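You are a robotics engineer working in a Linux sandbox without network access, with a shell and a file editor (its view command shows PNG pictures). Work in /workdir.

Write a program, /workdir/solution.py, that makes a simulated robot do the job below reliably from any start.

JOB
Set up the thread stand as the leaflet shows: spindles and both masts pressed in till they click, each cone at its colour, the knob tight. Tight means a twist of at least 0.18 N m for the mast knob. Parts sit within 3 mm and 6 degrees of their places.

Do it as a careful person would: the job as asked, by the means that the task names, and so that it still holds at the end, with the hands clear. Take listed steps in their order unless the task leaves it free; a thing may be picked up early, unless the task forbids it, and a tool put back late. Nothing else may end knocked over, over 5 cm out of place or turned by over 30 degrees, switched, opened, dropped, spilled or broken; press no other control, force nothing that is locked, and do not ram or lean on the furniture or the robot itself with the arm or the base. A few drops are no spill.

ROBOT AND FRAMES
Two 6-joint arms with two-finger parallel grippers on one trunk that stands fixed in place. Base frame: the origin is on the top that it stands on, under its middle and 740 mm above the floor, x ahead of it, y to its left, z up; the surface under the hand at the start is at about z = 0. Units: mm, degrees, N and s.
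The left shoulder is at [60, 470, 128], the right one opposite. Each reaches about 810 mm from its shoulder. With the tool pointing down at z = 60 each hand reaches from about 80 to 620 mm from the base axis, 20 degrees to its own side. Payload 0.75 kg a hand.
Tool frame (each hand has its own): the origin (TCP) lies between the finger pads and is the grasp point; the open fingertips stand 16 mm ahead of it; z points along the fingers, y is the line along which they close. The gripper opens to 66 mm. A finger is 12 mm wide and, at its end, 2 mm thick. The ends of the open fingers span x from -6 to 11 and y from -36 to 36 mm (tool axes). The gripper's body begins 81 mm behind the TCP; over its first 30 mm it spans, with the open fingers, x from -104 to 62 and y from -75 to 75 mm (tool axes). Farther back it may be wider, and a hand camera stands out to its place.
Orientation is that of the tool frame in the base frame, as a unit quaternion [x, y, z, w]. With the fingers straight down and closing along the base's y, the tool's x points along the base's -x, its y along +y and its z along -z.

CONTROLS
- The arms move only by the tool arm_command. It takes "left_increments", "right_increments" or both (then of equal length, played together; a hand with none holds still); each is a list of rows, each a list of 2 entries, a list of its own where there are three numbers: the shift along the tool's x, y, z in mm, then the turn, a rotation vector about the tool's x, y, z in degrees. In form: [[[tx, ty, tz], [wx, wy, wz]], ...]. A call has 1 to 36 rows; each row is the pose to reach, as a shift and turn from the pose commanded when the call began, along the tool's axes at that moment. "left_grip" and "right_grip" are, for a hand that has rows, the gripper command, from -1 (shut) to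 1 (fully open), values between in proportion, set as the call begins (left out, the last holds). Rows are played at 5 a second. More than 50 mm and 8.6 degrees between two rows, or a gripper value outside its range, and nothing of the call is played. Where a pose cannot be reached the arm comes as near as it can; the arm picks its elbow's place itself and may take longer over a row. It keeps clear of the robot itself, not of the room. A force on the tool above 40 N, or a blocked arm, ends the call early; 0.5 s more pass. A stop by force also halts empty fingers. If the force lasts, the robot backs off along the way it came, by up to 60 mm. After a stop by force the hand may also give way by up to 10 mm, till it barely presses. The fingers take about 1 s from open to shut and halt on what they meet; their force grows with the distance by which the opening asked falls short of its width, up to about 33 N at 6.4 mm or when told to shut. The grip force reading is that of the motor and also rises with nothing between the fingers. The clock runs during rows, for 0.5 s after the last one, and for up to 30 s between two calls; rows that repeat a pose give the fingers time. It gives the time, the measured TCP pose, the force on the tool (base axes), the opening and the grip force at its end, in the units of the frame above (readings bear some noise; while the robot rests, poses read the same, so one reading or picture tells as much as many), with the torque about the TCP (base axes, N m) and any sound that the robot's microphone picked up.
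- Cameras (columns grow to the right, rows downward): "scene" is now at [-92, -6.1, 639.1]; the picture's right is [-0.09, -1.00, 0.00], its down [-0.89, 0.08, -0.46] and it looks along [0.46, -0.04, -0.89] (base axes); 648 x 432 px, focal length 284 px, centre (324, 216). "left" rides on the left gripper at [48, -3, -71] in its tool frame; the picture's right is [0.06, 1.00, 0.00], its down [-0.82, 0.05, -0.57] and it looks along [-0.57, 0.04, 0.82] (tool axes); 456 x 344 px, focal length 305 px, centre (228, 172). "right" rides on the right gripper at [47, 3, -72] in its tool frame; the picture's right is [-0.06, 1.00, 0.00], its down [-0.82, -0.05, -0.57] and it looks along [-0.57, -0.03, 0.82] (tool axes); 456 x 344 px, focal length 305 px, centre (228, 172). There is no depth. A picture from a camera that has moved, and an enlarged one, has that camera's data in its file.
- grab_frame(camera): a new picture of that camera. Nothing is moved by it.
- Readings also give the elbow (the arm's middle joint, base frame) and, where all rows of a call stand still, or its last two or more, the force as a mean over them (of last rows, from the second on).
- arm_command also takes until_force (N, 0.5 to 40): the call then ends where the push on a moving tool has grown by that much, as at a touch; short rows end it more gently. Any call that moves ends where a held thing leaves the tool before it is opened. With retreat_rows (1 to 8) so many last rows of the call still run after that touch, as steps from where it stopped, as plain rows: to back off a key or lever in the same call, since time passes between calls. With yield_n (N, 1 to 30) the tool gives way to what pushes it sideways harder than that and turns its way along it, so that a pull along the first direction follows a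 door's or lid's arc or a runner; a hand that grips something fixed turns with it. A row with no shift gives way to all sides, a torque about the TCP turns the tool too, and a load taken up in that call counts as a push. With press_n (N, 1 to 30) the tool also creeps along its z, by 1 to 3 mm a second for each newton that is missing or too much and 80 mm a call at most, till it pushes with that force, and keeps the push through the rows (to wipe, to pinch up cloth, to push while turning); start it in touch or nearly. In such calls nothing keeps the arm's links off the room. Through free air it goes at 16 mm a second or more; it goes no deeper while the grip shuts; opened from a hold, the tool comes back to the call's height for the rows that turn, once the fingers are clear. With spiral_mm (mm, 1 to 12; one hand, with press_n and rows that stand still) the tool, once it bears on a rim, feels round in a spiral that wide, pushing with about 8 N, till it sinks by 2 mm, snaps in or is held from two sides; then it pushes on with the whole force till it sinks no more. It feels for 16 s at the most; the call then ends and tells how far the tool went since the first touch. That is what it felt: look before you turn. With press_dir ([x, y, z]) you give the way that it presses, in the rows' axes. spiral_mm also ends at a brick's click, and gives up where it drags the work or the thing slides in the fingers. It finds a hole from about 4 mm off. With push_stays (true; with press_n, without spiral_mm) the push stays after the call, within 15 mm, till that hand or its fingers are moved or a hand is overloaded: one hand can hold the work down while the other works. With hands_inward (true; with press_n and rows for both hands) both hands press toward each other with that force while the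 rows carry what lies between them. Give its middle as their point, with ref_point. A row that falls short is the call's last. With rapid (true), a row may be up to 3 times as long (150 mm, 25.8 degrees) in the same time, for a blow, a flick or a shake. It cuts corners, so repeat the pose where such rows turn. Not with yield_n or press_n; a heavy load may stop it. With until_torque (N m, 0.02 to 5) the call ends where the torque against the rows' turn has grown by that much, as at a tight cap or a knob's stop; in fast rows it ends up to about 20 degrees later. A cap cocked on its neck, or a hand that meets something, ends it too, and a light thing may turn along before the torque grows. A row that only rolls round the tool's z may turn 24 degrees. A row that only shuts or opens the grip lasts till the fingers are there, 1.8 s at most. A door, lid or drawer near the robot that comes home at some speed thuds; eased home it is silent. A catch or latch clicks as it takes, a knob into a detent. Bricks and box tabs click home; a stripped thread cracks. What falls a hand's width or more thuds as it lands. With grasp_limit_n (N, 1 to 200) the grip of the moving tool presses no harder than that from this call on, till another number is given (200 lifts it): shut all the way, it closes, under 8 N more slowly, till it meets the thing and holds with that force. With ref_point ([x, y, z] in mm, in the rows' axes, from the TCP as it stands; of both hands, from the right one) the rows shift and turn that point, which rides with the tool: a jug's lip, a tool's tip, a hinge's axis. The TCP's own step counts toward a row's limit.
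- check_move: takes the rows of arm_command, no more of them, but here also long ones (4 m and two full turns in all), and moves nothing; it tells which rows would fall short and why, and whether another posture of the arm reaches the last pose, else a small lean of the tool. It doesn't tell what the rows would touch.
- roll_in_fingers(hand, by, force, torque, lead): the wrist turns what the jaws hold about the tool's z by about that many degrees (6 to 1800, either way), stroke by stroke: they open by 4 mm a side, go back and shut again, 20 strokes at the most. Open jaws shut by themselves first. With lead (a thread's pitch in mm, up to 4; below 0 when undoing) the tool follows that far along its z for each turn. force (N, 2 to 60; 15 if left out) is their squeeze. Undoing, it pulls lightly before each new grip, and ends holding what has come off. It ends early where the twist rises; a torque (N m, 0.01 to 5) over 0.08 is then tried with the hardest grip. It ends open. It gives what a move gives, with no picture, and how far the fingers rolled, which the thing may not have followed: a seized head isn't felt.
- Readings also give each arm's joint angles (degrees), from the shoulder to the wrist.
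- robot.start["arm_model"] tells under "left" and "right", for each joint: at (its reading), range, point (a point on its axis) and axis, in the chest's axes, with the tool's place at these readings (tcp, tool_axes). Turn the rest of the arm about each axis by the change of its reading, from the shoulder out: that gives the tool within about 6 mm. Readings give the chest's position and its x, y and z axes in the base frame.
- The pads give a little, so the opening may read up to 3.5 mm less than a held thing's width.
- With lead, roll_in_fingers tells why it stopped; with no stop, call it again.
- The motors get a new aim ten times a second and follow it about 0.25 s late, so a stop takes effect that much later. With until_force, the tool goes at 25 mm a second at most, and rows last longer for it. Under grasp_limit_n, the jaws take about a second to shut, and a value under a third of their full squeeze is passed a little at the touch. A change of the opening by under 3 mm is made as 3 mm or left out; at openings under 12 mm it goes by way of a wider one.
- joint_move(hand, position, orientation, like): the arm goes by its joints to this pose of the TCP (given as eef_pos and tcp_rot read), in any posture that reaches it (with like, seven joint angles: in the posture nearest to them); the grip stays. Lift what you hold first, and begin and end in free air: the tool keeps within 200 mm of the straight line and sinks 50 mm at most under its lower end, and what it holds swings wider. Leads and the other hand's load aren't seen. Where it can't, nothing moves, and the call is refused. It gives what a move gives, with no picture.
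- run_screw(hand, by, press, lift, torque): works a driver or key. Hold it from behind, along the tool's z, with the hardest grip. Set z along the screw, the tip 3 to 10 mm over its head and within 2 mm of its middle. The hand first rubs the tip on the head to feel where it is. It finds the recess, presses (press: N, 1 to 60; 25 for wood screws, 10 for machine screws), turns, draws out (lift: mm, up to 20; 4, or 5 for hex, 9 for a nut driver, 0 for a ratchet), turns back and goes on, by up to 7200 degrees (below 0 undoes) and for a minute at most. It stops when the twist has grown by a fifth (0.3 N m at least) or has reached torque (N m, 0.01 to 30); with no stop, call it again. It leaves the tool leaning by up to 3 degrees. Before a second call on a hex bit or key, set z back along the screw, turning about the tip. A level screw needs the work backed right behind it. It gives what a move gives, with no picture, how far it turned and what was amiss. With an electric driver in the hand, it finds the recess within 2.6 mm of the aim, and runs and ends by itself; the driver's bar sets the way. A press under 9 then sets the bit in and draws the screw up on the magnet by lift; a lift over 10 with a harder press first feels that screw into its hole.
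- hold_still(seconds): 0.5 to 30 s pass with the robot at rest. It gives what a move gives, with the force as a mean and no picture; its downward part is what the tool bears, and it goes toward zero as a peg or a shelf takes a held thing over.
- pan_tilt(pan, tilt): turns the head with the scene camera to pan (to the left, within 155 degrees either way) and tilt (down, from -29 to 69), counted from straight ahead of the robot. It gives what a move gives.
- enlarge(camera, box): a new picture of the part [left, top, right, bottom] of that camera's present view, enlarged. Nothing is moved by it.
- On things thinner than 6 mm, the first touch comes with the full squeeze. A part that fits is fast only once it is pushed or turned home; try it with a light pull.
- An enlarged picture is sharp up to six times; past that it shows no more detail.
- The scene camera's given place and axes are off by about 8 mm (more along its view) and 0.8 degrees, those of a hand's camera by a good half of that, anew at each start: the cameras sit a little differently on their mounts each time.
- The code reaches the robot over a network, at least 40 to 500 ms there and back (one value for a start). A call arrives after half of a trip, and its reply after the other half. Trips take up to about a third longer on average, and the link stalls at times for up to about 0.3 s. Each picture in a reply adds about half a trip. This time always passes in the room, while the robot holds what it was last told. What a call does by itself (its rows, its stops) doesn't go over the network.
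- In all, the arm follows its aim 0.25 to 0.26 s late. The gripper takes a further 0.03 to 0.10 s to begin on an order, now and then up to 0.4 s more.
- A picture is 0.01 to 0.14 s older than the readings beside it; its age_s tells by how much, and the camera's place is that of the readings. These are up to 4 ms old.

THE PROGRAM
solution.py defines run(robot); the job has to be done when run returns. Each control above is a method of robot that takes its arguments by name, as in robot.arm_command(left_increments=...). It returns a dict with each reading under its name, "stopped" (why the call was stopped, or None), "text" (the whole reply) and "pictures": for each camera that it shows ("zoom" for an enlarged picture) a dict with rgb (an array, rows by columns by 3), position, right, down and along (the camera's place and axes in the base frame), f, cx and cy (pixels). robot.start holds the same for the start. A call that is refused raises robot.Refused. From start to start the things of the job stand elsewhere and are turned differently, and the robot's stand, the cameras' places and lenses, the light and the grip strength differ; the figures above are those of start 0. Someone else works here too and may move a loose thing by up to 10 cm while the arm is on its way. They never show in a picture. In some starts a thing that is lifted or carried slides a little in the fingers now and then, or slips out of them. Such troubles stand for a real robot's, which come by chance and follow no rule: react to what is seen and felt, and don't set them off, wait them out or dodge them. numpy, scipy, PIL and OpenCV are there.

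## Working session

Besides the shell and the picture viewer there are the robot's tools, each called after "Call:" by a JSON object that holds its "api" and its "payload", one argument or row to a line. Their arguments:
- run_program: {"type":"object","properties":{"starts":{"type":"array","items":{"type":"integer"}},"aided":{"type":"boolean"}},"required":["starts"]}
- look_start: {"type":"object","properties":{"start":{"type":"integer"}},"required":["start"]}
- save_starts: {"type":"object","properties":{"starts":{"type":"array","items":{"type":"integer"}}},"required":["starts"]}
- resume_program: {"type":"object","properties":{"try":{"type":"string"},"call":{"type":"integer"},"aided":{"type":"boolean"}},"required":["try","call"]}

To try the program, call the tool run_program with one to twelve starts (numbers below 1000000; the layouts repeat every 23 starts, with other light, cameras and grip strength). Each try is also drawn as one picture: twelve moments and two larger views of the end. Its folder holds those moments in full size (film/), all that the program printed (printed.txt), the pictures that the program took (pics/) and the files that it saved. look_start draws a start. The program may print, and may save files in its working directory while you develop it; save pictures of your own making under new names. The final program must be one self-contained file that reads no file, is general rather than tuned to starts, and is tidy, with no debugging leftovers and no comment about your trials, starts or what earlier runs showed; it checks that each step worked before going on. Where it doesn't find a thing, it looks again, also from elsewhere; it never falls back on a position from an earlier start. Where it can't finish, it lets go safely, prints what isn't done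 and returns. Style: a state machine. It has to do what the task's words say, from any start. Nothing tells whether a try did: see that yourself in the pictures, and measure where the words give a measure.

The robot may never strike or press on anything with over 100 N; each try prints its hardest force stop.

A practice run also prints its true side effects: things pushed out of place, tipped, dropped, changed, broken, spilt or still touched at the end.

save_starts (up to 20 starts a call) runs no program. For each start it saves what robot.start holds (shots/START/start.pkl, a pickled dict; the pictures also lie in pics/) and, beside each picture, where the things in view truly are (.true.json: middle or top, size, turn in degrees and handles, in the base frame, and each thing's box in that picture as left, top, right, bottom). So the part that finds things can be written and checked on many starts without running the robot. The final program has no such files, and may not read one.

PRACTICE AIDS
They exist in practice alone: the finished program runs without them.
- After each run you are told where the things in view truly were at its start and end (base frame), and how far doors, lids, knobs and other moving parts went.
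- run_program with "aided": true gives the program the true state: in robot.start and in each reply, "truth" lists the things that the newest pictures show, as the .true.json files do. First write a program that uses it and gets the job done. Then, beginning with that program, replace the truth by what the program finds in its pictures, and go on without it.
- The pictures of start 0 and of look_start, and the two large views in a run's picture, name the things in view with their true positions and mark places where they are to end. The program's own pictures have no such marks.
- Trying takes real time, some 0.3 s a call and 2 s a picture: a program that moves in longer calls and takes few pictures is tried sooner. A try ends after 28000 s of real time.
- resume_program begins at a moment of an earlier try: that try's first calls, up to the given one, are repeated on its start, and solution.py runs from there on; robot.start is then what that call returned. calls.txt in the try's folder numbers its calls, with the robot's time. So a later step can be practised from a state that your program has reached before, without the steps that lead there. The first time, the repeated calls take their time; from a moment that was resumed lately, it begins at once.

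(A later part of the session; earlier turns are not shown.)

```bash
cd /workdir; wc -l src/*.py; cat src/a_core.py
```

```text
  178 src/a_core.py
  249 src/b_fit.py
  160 src/c_shapes.py
   79 src/d_rig.py
  149 src/e_arm.py
  223 src/f_world.py
  469 src/g_plan.py
   15 src/kin0.py
   77 src/v0.py
   39 src/xlib.py
 1638 total
"""Sets up the overlock thread stand as its leaflet shows.

The program finds the parts with the scene camera, calibrates both arms on the stand's
base, slides the base to where the arms can work on it, and fits the parts in the
leaflet's order. Lengths are in mm and angles in radians; poses are 4 x 4 matrices.
"""
import functools
import itertools
from dataclasses import dataclass

import cv2
import numpy as np
from scipy.spatial.transform import Rotation

DEG = np.pi / 180
UP = np.array([0.0, 0.0, 1.0])
HANDS = ("left", "right")
np.set_printoptions(precision=2, suppress=True, linewidth=170)  #DEV
LOG = open("log.txt", "w") if __name__ != "offline" else None  #DEV
def log(*a): print(*a, file=LOG, flush=True)  #DEV


class Setback(Exception):
    """A step did not work; the state machine looks again and has another go."""


# ---------------------------------------------------------------- geometry

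def turn(rotvec):
    return cv2.Rodrigues(np.array(rotvec, float))[0]


def rotvec(R):
    return Rotation.from_matrix(R[:3, :3]).as_rotvec()


def rot_z(a):
    c, s = np.cos(a), np.sin(a)
    return np.array([[c, -s, 0], [s, c, 0], [0, 0, 1]])


def rot_y(a):
    c, s = np.cos(a), np.sin(a)
    return np.array([[c, 0, s], [0, 1, 0], [-s, 0, c]])


def pose(p=(0, 0, 0), R=np.eye(3)):
    T = np.eye(4)
    T[:3, :3], T[:3, 3] = R, p
    return T


def flat(x, y, yaw=0.0, z=0.0):
    return pose((x, y, z), rot_z(yaw))


def inv(T):
    return pose(-T[:3, :3].T @ T[:3, 3], T[:3, :3].T)


def apply(T, points):
    return np.asarray(points, float) @ T[:3, :3].T + T[:3, 3]


def shifted(T, by):
    return pose(by) @ T


def nudge(x):
    """The pose of a shift x[:3] and a rotation vector x[3:]."""
    return pose(x[:3], turn(x[3:]))


def twist(T):
    return np.r_[T[:3, 3], rotvec(T)]


def yaw_of(T):
    return np.arctan2(T[1, 0], T[0, 0])


def lean_of(T):
    return np.arccos(np.clip(T[2, 2], -1, 1))


def wrap(a, period=2 * np.pi):
    return (a + period / 2) % period - period / 2


def norm(v):
    return np.linalg.norm(v, axis=-1)


def gap(A, B):
    """Distance between two poses, seen from above."""
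    return norm(A[:2, 3] - B[:2, 3])


def effort(A, B):
    """The length of a move, with a degree of turn counted as 4 mm."""
    cosine = np.clip((np.sum(A[:3, :3] * B[:3, :3]) - 1) / 2, -1, 1)
    return max(norm(A[:3, 3] - B[:3, 3]), 4 * np.arccos(cosine) / DEG)


def between(A, B, shares):
    turned = rotvec(inv(A) @ B)
    return [pose(A[:3, 3] + s * (B[:3, 3] - A[:3, 3]), A[:3, :3] @ turn(s * turned)) for s in shares]


def straight(A, B, step):
    """Poses on the straight way from A to B, slowing down at both ends."""
    n = int(1.5 * effort(A, B) / step) + 1
    return between(A, B, (1 - np.cos(np.pi * np.arange(1, n + 1) / n)) / 2)


def tool_down(p, heading, tilt=0.0):
    """The tool at p, its camera looking along heading, its fingers tilted that way."""
    return pose(p, rot_z(heading) @ rot_y(np.pi - tilt))


def heading_of(T):
    return np.arctan2(-T[0, 1], T[1, 1])


# ---------------------------------------------------------------- arm kinematics

SHOULDER = {"left": np.array([60.0, 470.0, 128.0]), "right": np.array([60.0, -470.0, 128.0])}
UPPER_ARM = np.array([59.55, 0.0, 300.0])
FOREARM, HAND = 300.0, 199.73
JOINT_LOW = np.array([-150, -70, 24, -120, 12, -163]) * DEG
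JOINT_HIGH = np.array([150, 66, 168, 120, 120, 163]) * DEG


def links(hand, q):
    """Where the upper arm's corner, the elbow and the wrist are, and the tool's pose."""
    R = rot_z(q[0]) @ rot_y(q[1])
    corner = SHOULDER[hand] + R[:, 2] * UPPER_ARM[2]
    elbow = SHOULDER[hand] + R @ UPPER_ARM
    R = R @ rot_y(q[2])
    wrist = elbow + R[:, 2] * FOREARM
    R = R @ rot_z(q[3]) @ rot_y(q[4]) @ rot_z(q[5])
    return corner, elbow, wrist, pose(wrist + R[:, 2] * HAND, R)


def forward(hand, q):
    return links(hand, q)[3]


def inverse(hand, T):
    """Joint angles for a tool pose, elbow up; None beyond the arm's reach."""
    w = T[:3, 3] - T[:3, 2] * HAND - SHOULDER[hand]
    upper, d = norm(UPPER_ARM), norm(w)
    if not 20 < d < upper + FOREARM:
        return None
    bend = np.arctan2(UPPER_ARM[0], UPPER_ARM[2])
    waist = np.arctan2(w[1], w[0])
    shoulder = (np.arctan2(norm(w[:2]), w[2]) - bend
                - np.arccos((upper ** 2 + d ** 2 - FOREARM ** 2) / (2 * upper * d)))
    elbow = np.pi + bend - np.arccos((upper ** 2 + FOREARM ** 2 - d ** 2) / (2 * upper * FOREARM))
    M = (rot_z(waist) @ rot_y(shoulder + elbow)).T @ T[:3, :3]
    return np.array([waist, shoulder, elbow, np.arctan2(M[1, 2], M[0, 2]),
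                     np.arccos(np.clip(M[2, 2], -1, 1)), np.arctan2(M[2, 1], -M[2, 0])])


def joint_margin(q):
    """How far the joints are from the ends of their working ranges."""
    return -np.pi if q is None else min((q - JOINT_LOW).min(), (JOINT_HIGH - q).min())


def joint_friction(hand, q):
    """How far each joint sags under its aim, and how far it trails it when it moves."""
    _, elbow, wrist, T = links(hand, q)
    out = rot_z(q[0])[:, 0]
    reach = [(p - SHOULDER[hand]) @ out for p in (elbow, wrist, T[:3, 3])]
    load = np.dot(reach, [0.0091, 0.0084, 0.0029])
    sag = np.array([0, -0.1 - 0.2 * load, -0.3, 0, 0, 0])
    trail = np.array([0.13, 0.68 + 0.075 * abs(load), 0.3, 0.16, 0.26, 0.15])
    return sag * DEG, trail * DEG
```

```bash
cd /workdir; cat src/g_plan.py
```

```text
# ---------------------------------------------------------------- planning hand moves

PAD = np.array([2.5, 0.0, 9.0])     # where the fingers hold a thing, in the tool's frame
TIPS = np.array([3.0, 0.0, 16.0])   # where the shut fingers end
WALL_Y = 505.0                      # a wall stands close behind the left shoulder
PARK = {"left": tool_down((330, 440, 300), -10 * DEG), "right": tool_down((300, -450, 290), 10 * DEG)}
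HEADINGS = np.arange(24) * 15 * DEG
TILTS = np.array([0, 10, 20, -15, 30, -30, 40, -40, 50]) * DEG


def finger_points(opening, side, back=-78.0):
    """Points all over a finger, from its tip to so far behind the TCP."""
    points = []
    for z in np.linspace(16, back, int((16 - back) / 12) + 1):
        s = (16 - z) / 94
        for x, y in itertools.product(np.linspace(-2 - 26 * s, 9.5 + 18 * s, 2 + int(4 * s)),
                                      np.linspace(-1.5 + 7 * s, 1.5 + 40 * s, 2 + int(2.9 * s))):
            points.append((x, side * (opening / 2 + y), z))
    return np.array(points)


@functools.cache
def hand_points(opening):
    """Points all over the hand: fingers, rail, wrist, camera and the housing opposite it."""
    rail = [block(half, 56, -120, -78) for half in (24, 12)]
    housing = [block(41, half, -145, -85, x=-65) for half in (24, 12)]
    body = [*rail, *housing, rod(34, -200, -120), block(20, 14, -95, -62, x=44)]
    return np.vstack([finger_points(opening, -1), finger_points(opening, 1), *map(skin, body)])


def clearance(hand, T, opening, obstacles, load=None):
    """How near the arm comes to anything with its tool at T; far below zero if it cannot be there."""
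    q = inverse(hand, T)
    if joint_margin(q) < 0:
        return -100.0
    corner, elbow, wrist, _ = links(hand, q)
    if corner[1] > WALL_Y:
        return -100.0
    points = apply(T, hand_points(round(opening)))
    if load is not None:
        points = np.vstack([points, apply(T, load)])
    forearm = obstacles.clearance(np.linspace(elbow, wrist, 10), 90) - 38
    return min(obstacles.clearance(points), forearm, 3 * points[:, 2].min() + 4)


def strain(hand, T):
    """A cost for joints near the ends of their ranges."""
    q = inverse(hand, T)
    room = np.minimum(q - JOINT_LOW, JOINT_HIGH - q) / DEG
    return float(np.sum(np.maximum(1 - room / (20, 10, 30, 40, 20, 50), 0) ** 2 * (1, 1, 3, 1, 1, 1)))


def find_route(hand, A, B, opening, obstacles, load=None, margin=16.0):
    """Poses to pass through from A to B that keep clear of everything; a load stays upright."""
    ends = [(T, clearance(hand, T, opening, obstacles, load)) for T in (A, B)]

    def needed(T):
        return min(margin, *[start - 1.5 + 0.15 * norm(T[:3, 3] - end[:3, 3]) for end, start in ends])

    def passable(P, Q):
        poses = between(P, Q, np.linspace(0, 1, int(effort(P, Q) / 16) + 2))
        joints = [inverse(hand, T) for T in poses]
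        if any(q is None for q in joints) or np.abs(np.diff(joints, axis=0)).max() > 25 * DEG:
            return False
        order = np.argsort(np.arange(len(poses)) * 0.618 % 1)[::-1]
        return all(clearance(hand, poses[i], opening, obstacles, load) >= needed(poses[i]) for i in order)

    def ways_up(T):
        ways = [shifted(T, UP * rise) for rise in (20, 45, 80, 130, 190)]
        return [T] + list(itertools.takewhile(lambda P: passable(T, P), ways))

    if passable(A, B):
        return [B]
    starts, goals = ways_up(A), ways_up(B)
    for P, Q in sorted(itertools.product(starts, goals), key=lambda ends: ends[0][2, 3] + ends[1][2, 3]):
        if (abs(P[2, 3] - Q[2, 3]) < 60 or P is starts[-1] or Q is goals[-1]) and passable(P, Q):
            return [P, Q, B]
    random = np.random.default_rng(0)
    trees = [[[A, P] for P in starts[-2:]], [[B, Q] for Q in goals[-2:]]]
    for attempt in range(400):
        middle = between(A, B, [random.uniform()])[0]
        scatter = min(40 + 2 * attempt, 160)
        R = rot_z(random.uniform(-np.pi, np.pi) * min(0.2 + attempt / 40, 1)) @ middle[:3, :3]
        if load is None and attempt % 2:
            R = tool_down((0, 0, 0), heading_of(pose(R=R)))[:3, :3]
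        via = pose([*(middle[:2, 3] + random.normal(0, scatter, 2)), random.uniform(150, 370)], R)
        if clearance(hand, via, opening, obstacles, load) < margin:
            continue
        joined = []
        for tree in trees:
            nearest = sorted(tree, key=lambda way: length(way + [via]))[:4]
            joined.append(next((way for way in nearest if passable(way[-1], via)), None))
            if joined[-1]:
                tree.append(joined[-1] + [via])
        if all(joined):
            return joined[0][1:] + [via] + joined[1][::-1]
    raise Setback(f"the {hand} hand found no clear way")


def length(poses):
    return sum(effort(P, Q) for P, Q in zip(poses, poses[1:]))


def holding(kind, spin, tilt):
    """The tool's pose in a part's frame when it holds the part."""
    T = tool_down((0, 0, 0), spin, tilt)
    return shifted(T, UP * kind.grip - apply(T, PAD * (kind is not KNOB, 1, 1)))


def wide_for(kind):
    return min(kind.width + 20, 62)


def backed(T, by):
    """The tool drawn back along its own axis."""
    return T @ pose((0, 0, -by))


def stand_off(kind):
    """How far the hand stays back from a part to look at it."""
    return kind.height - kind.grip + 32


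def best_spin(hand, kind, P, tilt, rise, obstacles, extra=None):
    """The best way round to hold a part at P, open, back off and be higher by rise; (cost, spin)."""
    best = (np.inf, None)
    if norm(P[:2, 3] - SHOULDER[hand][:2]) > 605 + 200 * abs(np.sin(tilt)):
        return best
    for spin in np.arange(kind.sides) * 2 * np.pi / kind.sides if kind.sides else HEADINGS:
        T = P @ holding(kind, spin, tilt)
        poses = [T, backed(T, stand_off(kind)), shifted(T, UP * rise)]
        if min(joint_margin(inverse(hand, S)) for S in poses) < 2 * DEG:
            continue
        cost = max(strain(hand, S) for S in poses) + (extra(T) if extra else 0)
        if cost < best[0]:
            room = min(clearance(hand, S, wide_for(kind), obstacles) for S in poses)
            cost += max(1 - room / 20, 0) ** 2 * 3 if room > 4 else np.inf
            best = min(best, (cost, spin), key=lambda b: b[0])
    return best


@dataclass
class Carry:
    """One hand takes a thing and sets it down at goal: on the stand at seat, else on the table."""

    thing: Thing
    goal: np.ndarray
    seat: float
    hand: str
    tilt: float
    pick_spin: float
    place_spin: float
    cost: float

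    def rise_at_pick(self):
        return 35 if self.thing.slot else 20

    def rise_at_goal(self):
        return 20 if self.seat is None else self.thing.kind.entry - self.thing.kind.seat + 7


def plan_carry(thing, goal, seat, obstacles):
    """The best way for one hand to carry a thing to goal; None if there is none."""
    kind, best = thing.kind, None
    most = 0 if kind is KNOB and seat is not None else kind.tilt
    for tilt, hand in itertools.product(TILTS[np.abs(TILTS) <= most + 1e-6], HANDS):
        carry = Carry(thing, goal, seat, hand, tilt, 0, 0, (tilt / (30 * DEG)) ** 2)
        if best and best.cost < carry.cost:
            continue
        cost, carry.place_spin = best_spin(hand, kind, goal, tilt, carry.rise_at_goal(), obstacles)
        if cost < np.inf:
            roll = inverse(hand, goal @ holding(kind, carry.place_spin, tilt))[5]
            more, carry.pick_spin = best_spin(hand, kind, thing.pose, tilt, carry.rise_at_pick(), obstacles,
                                              lambda T: 0.05 * abs(inverse(hand, T)[5] - roll))
            carry.cost += cost + more
            if carry.cost < (best.cost if best else np.inf):
                best = carry
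    return best


def plan_press(point, headings, obstacles):
    """The best hand and tool pose to press straight down on a point with the fingertips."""
    options = []
    for hand, tilt, heading in itertools.product(HANDS, TILTS[:3], headings):
        T = tool_down((0, 0, 0), heading, tilt)
        T = shifted(T, point - apply(T, TIPS))
        above = shifted(T, UP * 14)
        if joint_margin(inverse(hand, above)) > 2 * DEG and joint_margin(inverse(hand, T)) > 2 * DEG:
            out = T[:2, 3] - SHOULDER[hand][:2]
            askew = abs(wrap(heading - np.arctan2(out[1], out[0])))
            options.append((strain(hand, above) + (tilt / (20 * DEG)) ** 2 + 0.2 * askew, hand, T))
    for _, hand, T in sorted(options, key=lambda option: option[0]):
        if clearance(hand, T, 20, obstacles) > 7:
            return hand, T
    raise Setback("no hand can press there")


def plan_looks(hand, targets, obstacles, count, margin):
    """Tool poses, as unlike each other as may be, from which the hand's camera sees the targets."""
    random, options = np.random.default_rng(1), []
    for _ in range(400):
        T = tool_down((0, 0, 0), random.uniform(-np.pi, np.pi), random.uniform(-20, 35) * DEG)
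        sight = np.array([48, 0, -71]) + np.array([-0.42, 0, 0.91]) * random.uniform(210, 330)
        T = shifted(T, targets[random.integers(len(targets))] - apply(T, sight))
        q = inverse(hand, T)
        if joint_margin(q) > 10 * DEG and abs(q[5]) < 125 * DEG and clearance(hand, T, 66, obstacles) > margin:
            options.append((q, T))
    if not options:
        return []
    joints = np.array([q for q, _ in options]) * (2, 1, 1, 1, 1, 0.5)
    chosen = [norm(joints - joints.mean(0)).argmin()]
    while len(chosen) < min(count, len(options)):
        chosen.append(np.min([norm(joints - joints[i]) for i in chosen], 0).argmax())
    return [options[i][1] for i in chosen[:1] + sorted(chosen[1:], key=lambda i: joints[i, 5])]


# ---------------------------------------------------------------- planning the job

ORDER = (SPINDLE, HOLDER, CONE, MAST, EXTENSION, BAR, KNOB)


def seats_for(kind):
    return list(SEATS.values()) if kind in ORDER[:3] else [0.0]


def seated(kind, base, seat):
    return base @ pose((seat, 0, kind.seat))


def obstacles_when(world, thing, base):
    """The obstacles there will be when it is this part's turn, with the base at this pose."""
    turn_of = ORDER.index(thing.kind)
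    fitted = [Thing(kind, seated(kind, base, seat)) for kind in ORDER[:turn_of] for seat in seats_for(kind)]
    fitted += [Thing(t.kind, seated(t.kind, base, t.seat)) for t in world.fitted if t.kind is thing.kind]
    waiting = [t for t in world.racked() + world.loose if ORDER.index(t.kind) >= turn_of and not t.same(thing)]
    return fitted + [Thing(BASE, base), world.rack], waiting


def can_be_fitted(world, thing, at, base):
    """Whether one hand will be able to take a part from at straight to its place."""
    stand, waiting = obstacles_when(world, thing, base)
    seat = max(free_seats(world, thing), key=lambda x: norm(apply(base, (x, 0, 0)) - SHOULDER["right"]))
    obstacles = Obstacles(stand + waiting, world.wall_distance)
    carry = plan_carry(Thing(thing.kind, at), seated(thing.kind, base, seat), seat, obstacles)
    return carry is not None and carry.cost < 5


def spots_for(world, thing, keep_out):
    """Poses on the bare table with room for a part all round."""
    blocked = ~(world.bare | footprint(thing.pose, thing.kind.solids, 30))
    blocked = distance_to(distance_to(~blocked) > 5) <= 5
    blocked |= keep_out | (world.wall_distance < 40) | (GRID[..., 0] < 10) | (np.abs(GRID[..., 1]) > 540)
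    for other in [Thing(ROBOT, np.eye(4))] + world.things():
        if not other.same(thing):
            blocked |= footprint(other.pose, other.kind.solids, 8)
    room = distance_to(blocked)
    _, _, half_x, half_y, radius = thing.kind.solids[0][:5]
    points = GRID[::5, ::5].reshape(-1, 2)
    spine = np.linspace(-half_x, half_x, 21)[:, None] if thing.kind is BAR else np.zeros((1, 1))
    for yaw in np.arange(0, 180, 15) * DEG if thing.kind.sides else (0.0,):
        spare = room[cells(points[:, None] + spine * rot_z(yaw)[:2, 0])].min(1) - 1.3 * half_y - radius
        for point, extra in zip(points[spare > 10], spare[spare > 10]):
            yield flat(*point, yaw), extra


def plan_set_aside(world, thing, base, keep_out, only_useful=False):
    """A carry to a spot on the table from which the part can be fitted when its turn comes."""
    seat = SEATS[thing.colour] if thing.kind is CONE else 0.0
    stand = Thing(BASE, base)
    takers = [hand for hand in HANDS if norm(apply(base, (seat, 0, 0))[:2] - SHOULDER[hand][:2]) < 590] or HANDS
    givers = [hand for hand in HANDS if norm(thing.pose[:2, 3] - SHOULDER[hand][:2]) < 660] or HANDS

    def cost(spot):
        T, spare = spot
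        reach = {hand: norm(T[:2, 3] - SHOULDER[hand][:2]) for hand in HANDS}
        far = sum(min(max(reach[hand] - 500, 280 - reach[hand], 0) for hand in hands) for hands in (givers, takers))
        return (far / 40 + max(35 - spare, 0) / 12 + gap(T, thing.pose) / 400
                + max(elbow_room(thing.kind) + 15 - distance_from_row(stand.pose, T), 0) / 8)

    obstacles, tried, fallback = world.obstacles(thing), [], None
    for T, _ in sorted(spots_for(world, thing, keep_out), key=cost):
        if len(tried) < 40 and all(gap(T, S) + 100 * abs(wrap(yaw_of(T) - yaw_of(S), np.pi)) > 35 for S in tried):
            tried.append(T)
            carry = plan_carry(thing, T, None, obstacles)
            if carry and carry.cost < 5:
                if can_be_fitted(world, thing, T, base):
                    return carry
                fallback = fallback or carry
    return None if only_useful else fallback


def distance_from_row(base, T):
    return outside(block(145, 0, 0, 0), apply(inv(base), T[:3, 3]))


def elbow_room(kind):
    """How far a loose part has to be from the row of seats for the hand to get at it."""
    return {BAR: 100, KNOB: 90, CONE: 85}.get(kind, 75)


# ---------------------------------------------------------------- planning where the base goes

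GYRATION = 170.0    # how the base's friction resists turning, against sliding
DETOURS = [(1, 0), (1, -25 * DEG), (1, 25 * DEG), (0.5, 0), (0.6, -50 * DEG), (0.6, 50 * DEG)]


def pulled(base, seat, to, steps):
    """The poses that the base passes through when the seat at one end is pulled straight to a point."""
    poses = [base]
    step = (to - apply(base, (seat, 0, 0))[:2]) / steps
    for _ in range(steps):
        lever = poses[-1][:2, 1] * seat / GYRATION
        slide = np.linalg.solve(np.eye(2) + np.outer(lever, lever), step)
        poses.append(flat(*(poses[-1][:2, 3] + slide), yaw_of(poses[-1]) + lever @ slide / GYRATION))
    return poses


@dataclass
class Pull:
    """A hand grips an end seat of the base, its fingers one behind the other, and slides it."""

    hand: str
    grip: np.ndarray    # the tool's pose in the base's frame
    poses: list         # the base's poses on the way


def plan_pull(base, seat, to, obstacles):
    way = to - apply(base, (seat, 0, 0))[:2]
    poses = pulled(base, seat, to, int(norm(way) / 12) + 1)
    if min(obstacles.fixed.clearance(apply(B, skin(BASE.solids[0]))) for B in poses[1:]) < obstacles.gap:
        return None
    options = []
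    for hand, side, tilt in itertools.product(HANDS, (-1, 1), (0, 15 * DEG)):
        T = tool_down((0, 0, 0), np.arctan2(way[1], way[0]) + side * np.pi / 2 - yaw_of(poses[len(poses) // 2]), tilt)
        grip = shifted(T, (seat, 0, SEAT_TOP - 0.5) - apply(T, PAD))
        tools = [backed(poses[0] @ grip, 45), poses[0] @ grip, poses[-1] @ grip, backed(poses[-1] @ grip, 30)]
        if min(joint_margin(inverse(hand, S)) for S in tools) > 6 * DEG:
            options.append((max(strain(hand, S) for S in tools) + 4 * tilt, hand, grip))
    for _, hand, grip in sorted(options, key=lambda option: option[0]):
        if min(clearance(hand, B @ grip, 66, obstacles.tall) for B in poses[::-2] + poses[:1]) > 8:
            return Pull(hand, grip, poses)
    return None


def workable(base, slack=0.0):
    """Whether the right hand can turn the knob and reach every seat with the base here."""
    reach = norm(apply(base, [(x, 0, 0) for x in (0, -145, 145)])[:, :2] - SHOULDER["right"][:2])
    return (reach[0] < 452 + slack and reach[1:].max() < 582 + slack and norm(base[:2, 3]) > 195 - slack
            and apply(base, skin(BASE.solids[0], 200.0))[:, 0].min() > 10 - slack)


def plan_pulls(base, goal, obstacles):
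    """Pulls at the two ends in turn that bring the base near goal; None if they don't."""
    pulls = []
    for _ in range(6):
        errors = {seat: apply(goal, (seat, 0, 0))[:2] - apply(base, (seat, 0, 0))[:2] for seat in (-145.0, 145.0)}
        if max(map(norm, errors.values())) < 25 and workable(base, 6):
            return pulls
        pull = None
        for seat, (share, veer) in itertools.product(sorted(errors, key=lambda x: -norm(errors[x])), DETOURS):
            way = rot_z(veer)[:2, :2] @ errors[seat]
            way *= share * min(1, 130 / (abs(way @ base[:2, 1]) + 1), 200 / (norm(way) + 1))
            if not pull and norm(way) > (8 if (share, veer) == DETOURS[0] else 35):
                pull = plan_pull(base, seat, apply(base, (seat, 0, 0))[:2] + way, obstacles)
        if not pull:
            return None
        pulls.append(pull)
        base = pull.poses[-1]
    return None


class Move:
    """A plan to bring the base to goal: the pulls, and the loose parts that are in the way."""

    def __init__(self, world, goal):
        self.goal, self.cost = goal, np.inf
        self.fixed = Obstacles([world.rack], world.wall_distance)
        self.tall = Obstacles([world.rack, *world.racked()], world.wall_distance)
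        self.gap = min(14, self.fixed.clearance(apply(world.base.pose, skin(BASE.solids[0]))) - 2)
        self.pulls = plan_pulls(world.base.pose, goal, self)
        if self.pulls is None:
            return
        self.poses = [B for pull in self.pulls for B in pull.poses[1:]]
        self.end = self.poses[-1] if self.poses else world.base.pose
        self.in_the_way = [t for t in world.loose if self.is_hindered_by(t, world)]
        self.cost = (sum(0.4 + length(pull.poses) / 400 for pull in self.pulls) + len(self.in_the_way)
                     + working_cost(self.end[None])[0])

    def is_hindered_by(self, thing, world):
        if not self.pulls:
            return False
        points = apply(thing.pose, skin(thing.kind.solids[0]))
        nearest = [outside(BASE.solids[0], apply(inv(B), points)).min() for B in [world.base.pose] + self.poses]
        if min(nearest[1:]) < min(15, nearest[0] - 2) or distance_from_row(self.end, thing.pose) < elbow_room(thing.kind):
            return True
        alone = Obstacles([thing], world.wall_distance)
        return thing.kind.height > 50 and any(
            clearance(pull.hand, B @ pull.grip, 66, alone) < 8 for pull in self.pulls for B in pull.poses[::2])

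    def swept(self):
        return np.any([footprint(B, BASE.solids[:1], 12) for B in self.poses], 0)


def working_cost(bases):
    """For each pose of the base, a cost for the long reaches and hand-overs that it needs."""
    seats = bases[:, None, :2, 3] + np.array(list(SEATS.values()))[:, None] * bases[:, None, :2, 0]
    left, right = (norm(seats - SHOULDER[hand][:2]) for hand in HANDS)
    near_pole = np.maximum(170 - norm(seats).min(1), 0) / 50
    return np.clip((left - 540) / 110, 0, 1).sum(1) * 0.7 + (np.maximum(right - 530, 0) / 70).sum(1) + near_pole


def plan_move(world):
    """The cheapest Move to a pose where the arms can do the whole job."""
    now = world.base.pose
    goals = np.array([flat(*(SHOULDER["right"][:2] + reach * rot_z(bearing)[:2, 0]), yaw_of(now) + turned)
                      for reach in (448, 430, 410) for bearing in np.arange(40, 82, 2) * DEG
                      for turned in np.arange(-70, 71, 5) * DEG])
    goals = goals[[workable(goal) for goal in goals]]

    def nearest(thing):
        points = apply(thing.pose, skin(thing.kind.solids[0], 20.0))
        return outside(BASE.solids[0], (points - goals[:, None, :3, 3]) @ goals[:, :3, :3]).min(1)
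    ends = np.array([(-145, 0, 0, 1), (145, 0, 0, 1)]).T
    costs = working_cost(goals) + norm(((goals - now) @ ends).transpose(0, 2, 1)).sum(1) / 250
    costs += sum(nearest(thing) < 20 for thing in world.loose)
    costs[(nearest(world.rack) < 20) | (nearest(Thing(ROBOT, np.eye(4))) < 20)] = np.inf
    moves = []
    for i in np.argsort(costs)[:np.isfinite(costs).sum()]:
        move = Move(world, goals[i])
        moves += [move] if move.pulls is not None else []
        if len(moves) == 40:
            break
    if not moves:
        raise Setback("there is no way to slide the base within reach")
    return min(moves, key=lambda move: move.cost)


# ---------------------------------------------------------------- what to do next

def due(world):
    """The kind of part that the leaflet has next; None once all are fitted."""
    return next((kind for kind in ORDER if sum(t.kind is kind for t in world.fitted) < len(seats_for(kind))), None)


def free_seats(world, thing):
    taken = [t.seat for t in world.fitted if t.kind is thing.kind]
    seats = [SEATS[thing.colour]] if thing.kind is CONE else seats_for(thing.kind)
    return [seat for seat in seats if seat not in taken]


def plan_fitting(world, things):
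    """A carry that fits one of these parts, or else one that brings it where the other hand can."""
    base, options = world.base.pose, []
    for thing in things:
        shoulder = SHOULDER["left" if thing.pose[1, 3] > 100 else "right"]
        reach, seat = max((norm((apply(base, (x, 0, 0)) - shoulder)[:2]), x) for x in free_seats(world, thing))
        options.append((-round(reach), thing.slot[1] if thing.slot else gap(thing.pose, base), seat, thing))
    options.sort(key=lambda option: option[:2])
    for limit in (5, np.inf):
        for _, _, seat, thing in options:
            obstacles = world.obstacles(thing)
            carry = plan_carry(thing, seated(thing.kind, base, seat), seat, obstacles)
            if not (carry and carry.cost < limit) and thing.kind.patch:
                carry = plan_set_aside(world, thing, base, False, only_useful=limit < np.inf)
            if carry and carry.cost < limit:
                return carry
    raise Setback(f"no hand can get the {things[0]} to its place")
```

```bash
cd /workdir; cat src/b_fit.py src/c_shapes.py
```

```text
# ---------------------------------------------------------------- fitting outlines to pictures

# What tells a thing's side of an edge from the other side, as weights on log R, G, B.
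BRIGHT = np.ones(3) / 3
DARK = -BRIGHT
NOT_GREEN = np.array([1.0, -2.0, 1.0])
RED = np.array([0.7, -0.7, 0.0])
ANY = np.zeros(3)

# Log red and log blue over green, less those of the table.
TABLE_CHROMA = np.float32([-0.24, -0.12])
COLOURS = {"table": (0, 0), "white": (0.2, 0.08), "black": (0.2, 0.08), "wood": (0.5, -0.2), "red": (1.0, 0.1),
           "orange": (0.8, -0.36), "teal": (-0.5, 0.17), "purple": (0.53, 0.7), "yellow": (0.3, -0.8)}
NEAREST_COLOUR = np.argmin([norm(np.dstack(np.mgrid[-64:64, -64:64]) / 50 - c) for c in COLOURS.values()], 0)


class View:
    """A picture, with the pose that its camera reported and the pose that it really had.

    cover holds for each pixel the height below which something else hides what is there.
    """

    def __init__(self, picture, camera):
        self.camera, self.rgb, self.f = camera, picture["rgb"], picture["f"]
        u, _, vt = np.linalg.svd(np.array([picture[k] for k in ("right", "down", "along")]).T)
        self.reported = self.pose = pose(picture["position"], u @ vt)
        self.centre = np.array([picture["cx"], picture["cy"]])
        self.size = np.array(self.rgb.shape[1::-1])
        self.cover = np.full(self.rgb.shape[:2], -np.inf, "f4")
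        self.blurred = {}

    def soft(self, sigma):
        if sigma not in self.blurred:
            self.blurred[sigma] = np.log(cv2.GaussianBlur(self.rgb.astype("f4"), (0, 0), sigma) + 30)
        return self.blurred[sigma]

    def pixels(self, in_camera):
        return in_camera[..., :2] / np.maximum(in_camera[..., 2:], 1) * self.f + self.centre

    def project(self, points):
        return self.pixels(apply(inv(self.pose), points))

    def on_plane(self, uv, z):
        """The points at height z that these pixels show."""
        xy = (np.asarray(uv, float) - self.centre) / self.f
        rays = np.concatenate([xy, np.ones_like(xy[..., :1])], -1) @ self.pose[:3, :3].T
        return self.pose[:3, 3] + rays * (z - self.pose[2, 3]) / np.minimum(rays[..., 2:], -1e-3)

    def at(self, image, uv):
        i = np.clip(uv, 0, self.size - 1).astype(int)
        return image[i[..., 1], i[..., 0]]

    def sees(self, uv, z):
        return ((uv > 3) & (uv < self.size - 3)).all(-1) & (z > self.at(self.cover, uv))

    def hide(self, points, below):
        """Covers the pixels of a convex body with these corners."""
        c = apply(inv(self.pose), points)
        c = c[c[:, 2] > 15]
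        if len(c) > 2:
            hull = cv2.convexHull(self.pixels(c).astype("i4"))
            cv2.fillConvexPoly(self.cover, hull, below)
            cv2.polylines(self.cover, [hull], True, below, int(5 * self.f / np.median(c[:, 2])) + 2)

    def sample(self, uv, sigma):
        return sample(self.soft(sigma), uv)

    def colours(self):
        """For each pixel, its place in COLOURS, judged against the table's green."""
        light = np.log(cv2.GaussianBlur(self.rgb.astype("f4"), (0, 0), 1.2) + 10)
        chroma = light[..., ::2] - light[..., 1:2]
        green = (chroma.mean(-1) < -0.12) & (np.abs(chroma[..., 0] - chroma[..., 1]) < 0.3)
        chroma -= np.median(chroma[green], 0) if green.sum() > 500 else TABLE_CHROMA
        steps = np.clip(chroma * 50 + 64.5, 0, 127).astype("u1")
        colours = NEAREST_COLOUR[steps[..., 0], steps[..., 1]]
        table, level = (colours == 0).astype("f4"), light.mean(-1)
        near = [cv2.blur(cv2.blur(a, (121, 121)), (121, 121)) for a in (level * table, table)]
        around = (near[0] + 0.01 * np.median(level)) / (near[1] + 0.01)
        colours[(colours == 1) & (level < around - 0.25)] = 2
        colours[(colours == 0) & (level < around - 0.55)] = 2
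        return colours

    def shows(self, colour, points):
        """Which of these points are in view, and which of those have this colour."""
        c = apply(inv(self.pose), points)
        uv = self.pixels(c)
        seen = self.sees(uv, np.asarray(points)[..., 2]) & (c[..., 2] > 20)
        return seen, seen & (self.at(self.colours, uv) == list(COLOURS).index(colour))


def sample(image, uv):
    points = (uv - 0.5).astype("f4").reshape(-1, 2)
    padded = np.pad(points, ((0, -len(points) % 256), (0, 0))).reshape(-1, 256, 2)
    values = cv2.remap(image, padded, None, cv2.INTER_LINEAR, borderMode=cv2.BORDER_REPLICATE)
    return values.reshape((-1,) + image.shape[2:])[:len(points)].reshape(uv.shape[:-1] + image.shape[2:])


class Outline:
    """Points on the edges of a thing that can be seen from eye, in the thing's frame."""

    def __init__(self, eye):
        self.eye, self.rows = eye, []

    def add(self, points, along, outward, contrast, shown=True):
        rows = np.hstack(np.broadcast_arrays(points, along, outward, contrast))
        self.rows.append(rows[np.broadcast_to(shown, len(rows))])

    def line(self, a, b, outward, contrast, n):
        a, b = np.array(a, float), np.array(b, float)
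        steps = (np.arange(n)[:, None] + 0.7) / (n + 0.4)
        self.add(a + (b - a) * steps, (b - a) / norm(b - a), outward, contrast)

    def ring(self, centre, radius, contrast, n, facing=(-2, 2)):
        """A level circle, as far as its cosine towards the eye lies within facing."""
        a = np.arange(n) * 2 * np.pi / n
        out = np.c_[np.cos(a), np.sin(a), np.zeros(n)]
        points = np.add(centre, radius * out)
        sight = (self.eye - points)[:, :2]
        cosine = (sight * out[:, :2]).sum(1) / (norm(sight) + 1e-9)
        self.add(points, np.cross(UP, out), out, contrast, (cosine > facing[0]) & (cosine < facing[1]))

    def flanks(self, r0, z0, r1, z1, contrast, n):
        """The two silhouette lines of a cone round the z axis."""
        cosine = (r0 + (r1 - r0) / (z1 - z0) * (self.eye[2] - z0)) / (norm(self.eye[:2]) + 1e-9)
        if abs(cosine) < 0.95:
            for side in (-1, 1):
                out = rot_z(np.arctan2(self.eye[1], self.eye[0]) + side * np.arccos(cosine))[:, 0]
                self.line(out * r0 + UP * z0, out * r1 + UP * z1, out, contrast, n)

    def rectangle(self, centre, half, contrast, spacing, near=True, far=True):
        """A level rectangle; near and far choose the sides that face the eye or face away."""
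        for axis, side in itertools.product((0, 1), (-1, 1)):
            out, along = np.eye(3)[axis] * side, np.eye(3)[1 - axis] * half[1 - axis]
            middle = np.add(centre, out * half[axis])
            if near if (self.eye - middle) @ out > 0 else far:
                n = max(3, round(2 * half[1 - axis] / spacing))
                self.line(middle - along, middle + along, out, contrast, n)

    def post(self, half, z0, z1, contrast, n):
        """The two silhouette edges of an upright square bar."""
        for sx, sy in itertools.product((-1, 1), (-1, 1)):
            if (self.eye[0] * sx > half) != (self.eye[1] * sy > half):
                out = np.array([sx, sy, 0.0])
                self.line(out * half + UP * z0, out * half + UP * z1, out, contrast, n)


def outline_in(view, shape, T):
    """A shape's edge points at pose T that the view shows: points, pixels, normals, contrasts."""
    M = inv(view.pose) @ T
    outline = Outline(inv(M)[:3, 3])
    shape(outline)
    points, along, out, contrast = np.split(np.vstack(outline.rows), 4, axis=1)
    in_camera = apply(M, points)
    uv = view.pixels(in_camera)
    normal = (view.pixels(apply(M, points + 0.1 * along)) - uv)[:, ::-1] * [1, -1]
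    normal /= norm(normal)[:, None] + 1e-9
    normal *= np.where(((view.pixels(apply(M, points + 0.1 * out)) - uv) * normal).sum(1) < 0, -1, 1)[:, None]
    shown = view.sees(uv, apply(T, points)[:, 2]) & (in_camera[:, 2] > 20)
    return points[shown], uv[shown], normal[shown], contrast[shown]


def edge_strength(step, contrast):
    return np.where(contrast.any(-1), (step * contrast).sum(-1), 0.58 * norm(step))


def nearest_edges(view, uv, normal, contrast, reach):
    """How far along each normal the best edge lies, in pixels, and how strong it is."""
    step = 1.0 if reach <= 6 else 2.0 if reach <= 16 else 3.0
    t = np.arange(-np.ceil(reach / step) - 2, np.ceil(reach / step) + 3) * step
    across = (normal[:, ::-1] * [1, -1])[:, None, None] * (np.array([-1.5, 0, 1.5]) * step)[:, None]
    profile = view.sample(uv[:, None, None] + normal[:, None, None] * t[:, None, None] + across, 0.7 * step).mean(2)
    s = edge_strength(profile[:, :-2] - profile[:, 2:], contrast[:, None])
    middle, t = s[:, 1:-1], t[2:-2]
    peak = (middle >= s[:, :-2]) & (middle > s[:, 2:]) & (middle > 0)
    i = np.arange(len(uv))
    j = np.argmax(np.where(peak, np.sqrt(np.abs(middle)) * np.exp(-0.5 * (t / reach) ** 2), -1), 1)
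    a, b, c = s[i, j], s[i, j + 1], s[i, j + 2]
    offset = t[j] + step * np.clip(0.5 * (a - c) / np.minimum(a - 2 * b + c, -1e-9), -0.5, 0.5)
    return offset, np.where(peak[i, j], b, 0)


class Fit:
    """A shape's pose fitted to the edges in some views, starting from a guess.

    quality is the share of the outline in view that was found, count the number of
    points found, and information the inverse covariance of the pose.
    """

    def __init__(self, views, shape, guess, spread, reaches=(12, 8, 5, 3, 2, 2), faint=0.03):
        self.pose, self.quality, self.count, self.information = guess, 0.0, 0, np.zeros((6, 6))
        moved = np.zeros(6)
        for reach in reaches:
            rows = np.vstack([self.measure(view, shape, reach) for view in views])
            shown = len(rows)
            rows = rows[rows[:, 7] > faint]
            if len(rows) < 6:
                self.quality, self.count = 0.0, 0
                return
            J, offset, trust = rows[:, :6] @ spread, rows[:, 6], np.minimum(rows[:, 7] / (4 * faint), 1)
            step = np.zeros(6)
            for scale in np.maximum(reach / np.array([2, 3, 4, 5]), 0.5):
                weight = trust / (1 + ((offset - J @ step) / scale) ** 2) ** 2 / (2 * scale) ** 2
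                step = np.linalg.solve(J.T @ (J * weight[:, None]) + np.eye(6), J.T @ (weight * offset) - moved)
            moved += step
            self.pose = self.pose @ nudge(spread @ step)
            self.count = int((np.abs(offset - J @ step) < 0.6 * max(reach, 2)).sum())
            self.quality = self.count / shown
            self.information = rows[:, :6].T @ (rows[:, :6] * weight[:, None])

    def measure(self, view, shape, reach):
        points, uv, normal, contrast = outline_in(view, shape, self.pose)
        if not len(points):
            return np.zeros((0, 8))
        M = inv(view.pose) @ self.pose
        c = apply(M, points)
        g = np.c_[normal, -(normal * c[:, :2]).sum(1) / c[:, 2]] * view.f / c[:, 2:] @ M[:3, :3]
        return np.c_[g, np.cross(points, g), np.transpose(nearest_edges(view, uv, normal, contrast, reach))]


def spread(shift, rise=0.0, lean=0.0, yaw=0.0, pivot=0.0):
    """How far a pose may be off in its own axes, leaning about a point at height pivot."""
    modes = np.diag(np.r_[np.broadcast_to(shift, 2), rise, np.broadcast_to(lean, 2), yaw].astype(float))
    modes[:3, 3:] = np.cross(UP * pivot, modes[3:, 3:].T).T
    return modes


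def best_shift(view, shape, T, span, step=3.0, cap=0.15):
    """The shift of a shape's outline in the picture that meets the most edges, and its score."""
    points, uv, normal, contrast = outline_in(view, shape, T)
    if len(uv) < 8:
        return -1.0, np.zeros(2)
    grid = np.arange(-span, span + 0.1, step)
    shifts = np.stack(np.meshgrid(grid, grid), -1).reshape(-1, 2)
    at, half = uv + shifts[:, None], normal * step * 0.8
    strength = edge_strength(view.sample(at - half, 0.7 * step) - view.sample(at + half, 0.7 * step), contrast)
    scores = (np.clip(strength, -cap / 3, cap) * view.sees(at, apply(T, points)[:, 2])).mean(1) / cap
    return scores.max(), shifts[scores.argmax()]


def swing_into_place(view, shape, T, span, rolls):
    """A guess for a shape's pose that allows for the camera being turned by some degrees."""
    def swung(turned):
        return view.pose @ pose(R=turn(turned)) @ inv(view.pose) @ T
    found = [best_shift(view, shape, swung([0, 0, roll]), span) + (roll,) for roll in rolls]
    _, (du, dv), roll = max(found, key=lambda f: f[0])
    return swung([-dv / view.f, du / view.f, roll])


# ---------------------------------------------------------------- the parts

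# Each part's frame lies in the middle of its underside. The base's x runs along its row of seats.
SEATS = {"orange": -145.0, "teal": -60.0, "purple": 60.0, "yellow": 145.0}
SEAT_RADIUS, SEAT_TOP, PLATE_TOP, SOCKET_TOP = 28.0, 23.2, 11.3, 39.0
TAG_Y = -41.2


def base_shape(o):
    for x in SEATS.values():
        o.ring((x, 0, SEAT_TOP), SEAT_RADIUS, BRIGHT, 28)
        o.ring((x, 0, SEAT_TOP - 0.5), 3.64, DARK, 10, facing=(-0.3, 2))
        o.rectangle((x, TAG_Y, PLATE_TOP), (19.6, 7.1), ANY, 5)
    o.rectangle((0, -3.45, PLATE_TOP), (184.25, 48.05), BRIGHT, 9, near=False)
    o.rectangle((0, 0, SOCKET_TOP), (14.2, 14.2), BRIGHT, 6)
    o.rectangle((0, 0, SOCKET_TOP), (7.9, 7.9), DARK, 4)


def rack_shape(o):
    o.rectangle((0, 0, 25), (97, 20), RED, 5, near=False)
    o.rectangle((0, 0, 0), (97, 20), RED, 5, far=False)


def spindle_shape(o):
    o.ring((0, 0, 87), 3.5, NOT_GREEN, 20)
    o.flanks(5.8, 14, 5.8, 78, ANY, 8)


def holder_shape(o):
    o.ring((0, 0, 32), 6.4, DARK, 16)
    o.ring((0, 0, 32), 13.2, DARK, 24, facing=(-2, -0.3))
    o.ring((0, 0, 32), 13.2, BRIGHT, 24, facing=(0, 2))
    o.ring((0, 0, 0), 24, DARK, 40, facing=(-0.2, 2))


def cone_shape(o):
    o.ring((0, 0, 95), 12.8, BRIGHT, 28, facing=(-2, 0))
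    o.ring((0, 0, 95), 8.8, DARK, 24)
    o.ring((0, 0, 88), 12.8, BRIGHT, 28, facing=(0.5, 2))
    o.ring((0, 0, 83), 21.3, ANY, 32, facing=(-2, -0.5))
    o.ring((0, 0, 2), 29, ANY, 32, facing=(0.5, 2))
    o.flanks(29, 0, 21.3, 83, ANY, 14)


def mast_shape(o):
    o.rectangle((0, 0, 158), (4.7, 4.7), NOT_GREEN, 1.5)
    o.rectangle((0, 0, 141), (7.7, 7.7), NOT_GREEN, 2, far=False)
    o.post(7.7, 60, 141, ANY, 12)


def extension_shape(o):
    o.ring((0, 0, 115), 3, NOT_GREEN, 16, facing=(-2, 0))
    o.rectangle((0, 0, 104), (4.7, 4.7), ANY, 1.5, far=False)
    o.rectangle((0, 0, 90), (7.6, 7.6), NOT_GREEN, 2, far=False)
    o.post(7.6, 45, 90, ANY, 8)
    o.rectangle((0, 0, 0), (9.5, 9.5), DARK, 2.5, far=False)
    o.post(9.5, 0, 20, DARK, 5)


def bar_shape(o):
    o.rectangle((0, 0, 14), (160, 11.6), DARK, 6, near=False)
    o.rectangle((0, 0, 0), (160, 11.6), DARK, 6, far=False)
    for x in SEATS.values():
        o.ring((x, 0, 14.7), 6.9, BRIGHT, 14)
        o.ring((x, 0, 14.7), 2.8, DARK, 8)


def knob_shape(o):
    o.ring((0, 0, 16), 15, RED, 32, facing=(-2, -0.1))
    o.ring((0, 0, 0.7), 15, RED, 32, facing=(0.2, 2))
    o.ring((0, 0, 18), 13.06, ANY, 32)


def finger_corners(opening, side):
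    """A finger's corners as the hand's camera sees them, from its outer side round its tip."""
    corners = np.array([[15.97, 15.29, -20], [9.56, 1.22, 11.76], [6.7, -1.46, 11.76],
                        [0.68, -1.5, 11.33], [-9.71, 1.12, -20]])
    return (corners + [0, opening / 2, 0]) * [1, side, 1]


def open_fingers_shape(o):
    for side in (-1, 1):
        outer, tip, front, back, inner = finger_corners(66, side)
        o.line(tip, outer, (1, 0, 1), DARK, 20)
        o.line(front, back, (0, -side, 0), DARK, 8)
        o.line(back, inner, (0, -side, 0), DARK, 20)


def block(half_x, half_y, bottom, top, x=0.0, y=0.0, radius=0.0):
    """A solid: an upright box, widened all round by radius."""
    return x, y, half_x, half_y, radius, bottom, top


def rod(radius, bottom, top, x=0.0, y=0.0):
    return block(0, 0, bottom, top, x, y, radius)


@functools.cache
def skin(solid, spacing=12.0):
    """Points all over a solid's sides."""
    x, y, half_x, half_y, radius, bottom, top = solid
    if radius:
        a = np.linspace(0, 2 * np.pi, max(8, int(7 * radius / spacing)), endpoint=False)
        rim = radius * np.c_[np.cos(a), np.sin(a)]
    else:
        xs, ys = (np.linspace(-h, h, int(2 * h / spacing) + 2) for h in (half_x, half_y))
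        rim = np.array([(u, v) for u in xs for v in ys if abs(u) == half_x or abs(v) == half_y])
    heights = np.linspace(bottom, top, int((top - bottom) / (2 * spacing)) + 2)
    return np.array([(x + u, y + v, z) for z in heights for u, v in rim])


@dataclass(eq=False)
class Kind:
    """A kind of thing: how it looks, and for a part how it is held and where it goes."""

    name: str
    shape: object
    solids: tuple
    patch: tuple = None     # the solid that shows the thing's colour
    sides: int = 0          # turns about z that leave it the same; 0 for a round thing
    grip: float = 0.0       # height of the fingers' hold on it
    width: float = 0.0      # its width there
    tilt: float = 0.0       # the most that the hand may be tilted on it
    entry: float = 0.0      # its height over the table where it meets its place on the stand
    seat: float = 0.0       # and where it is home

    def skin(self):
        return np.vstack([skin(solid) for solid in self.solids])

    @property
    def height(self):
        return max(solid[-1] for solid in self.solids)


BASE = Kind("base", base_shape,
            (block(185, 48.5, 0, PLATE_TOP, y=-3.5), block(14.2, 14.2, 0, SOCKET_TOP),
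             *[rod(SEAT_RADIUS, 0, SEAT_TOP, x) for x in SEATS.values()]),
            patch=block(185, 48.5, 11, 12, y=-3.5), sides=1)
RACK = Kind("rack", rack_shape, (block(97, 20, 0, 25),), patch=block(97, 20, 5, 24), sides=2)
SPINDLE = Kind("spindle", spindle_shape, (rod(5.8, 0, 87),),
               grip=64, width=11.6, tilt=20 * DEG, entry=SEAT_TOP, seat=12.7)
HOLDER = Kind("cone holder", holder_shape, (rod(24, 0, 4), rod(17.5, 4, 32)), patch=rod(17, 2, 28),
              grip=13, width=34, tilt=30 * DEG, entry=99.7, seat=SEAT_TOP)
CONE = Kind("cone", cone_shape, (rod(29, 0, 30), rod(26.2, 30, 60), rod(23.5, 60, 83), rod(12.8, 83, 95)),
            patch=rod(23, 8, 70), grip=76, width=43, tilt=45 * DEG, entry=99.7, seat=26)
MAST = Kind("lower mast", mast_shape, (block(8, 8, 0, 141), block(5, 5, 141, 158)), sides=4,
            grip=125, width=15.5, tilt=20 * DEG, entry=SOCKET_TOP, seat=12)
EXTENSION = Kind("mast extension", extension_shape,
                 (block(9.5, 9.5, 0, 24), block(7.8, 7.8, 24, 90), block(5, 5, 90, 104), rod(3, 104, 115)),
                 patch=rod(9, 2, 20), sides=4, grip=68, width=15.3, tilt=20 * DEG, entry=170, seat=151.5)
BAR = Kind("guide bar", bar_shape, (block(160, 11.6, 0, 14.7),), patch=block(160, 11.6, 7, 14), sides=2,
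           grip=9.5, width=23.2, tilt=15 * DEG, entry=266.5, seat=241.5)
KNOB = Kind("knob", knob_shape, (rod(15, 0, 18),), patch=rod(14, 3, 17),
            grip=11, width=29, tilt=15 * DEG, entry=266.5, seat=255.5)

# Where the spindles and the lower mast stand in their rack, along it and up.
RACK_SLOTS = [(SPINDLE, x, 15.0) for x in (-77.0, -39.0, -1.0, 37.0)] + [(MAST, 77.0, 4.0)]
```

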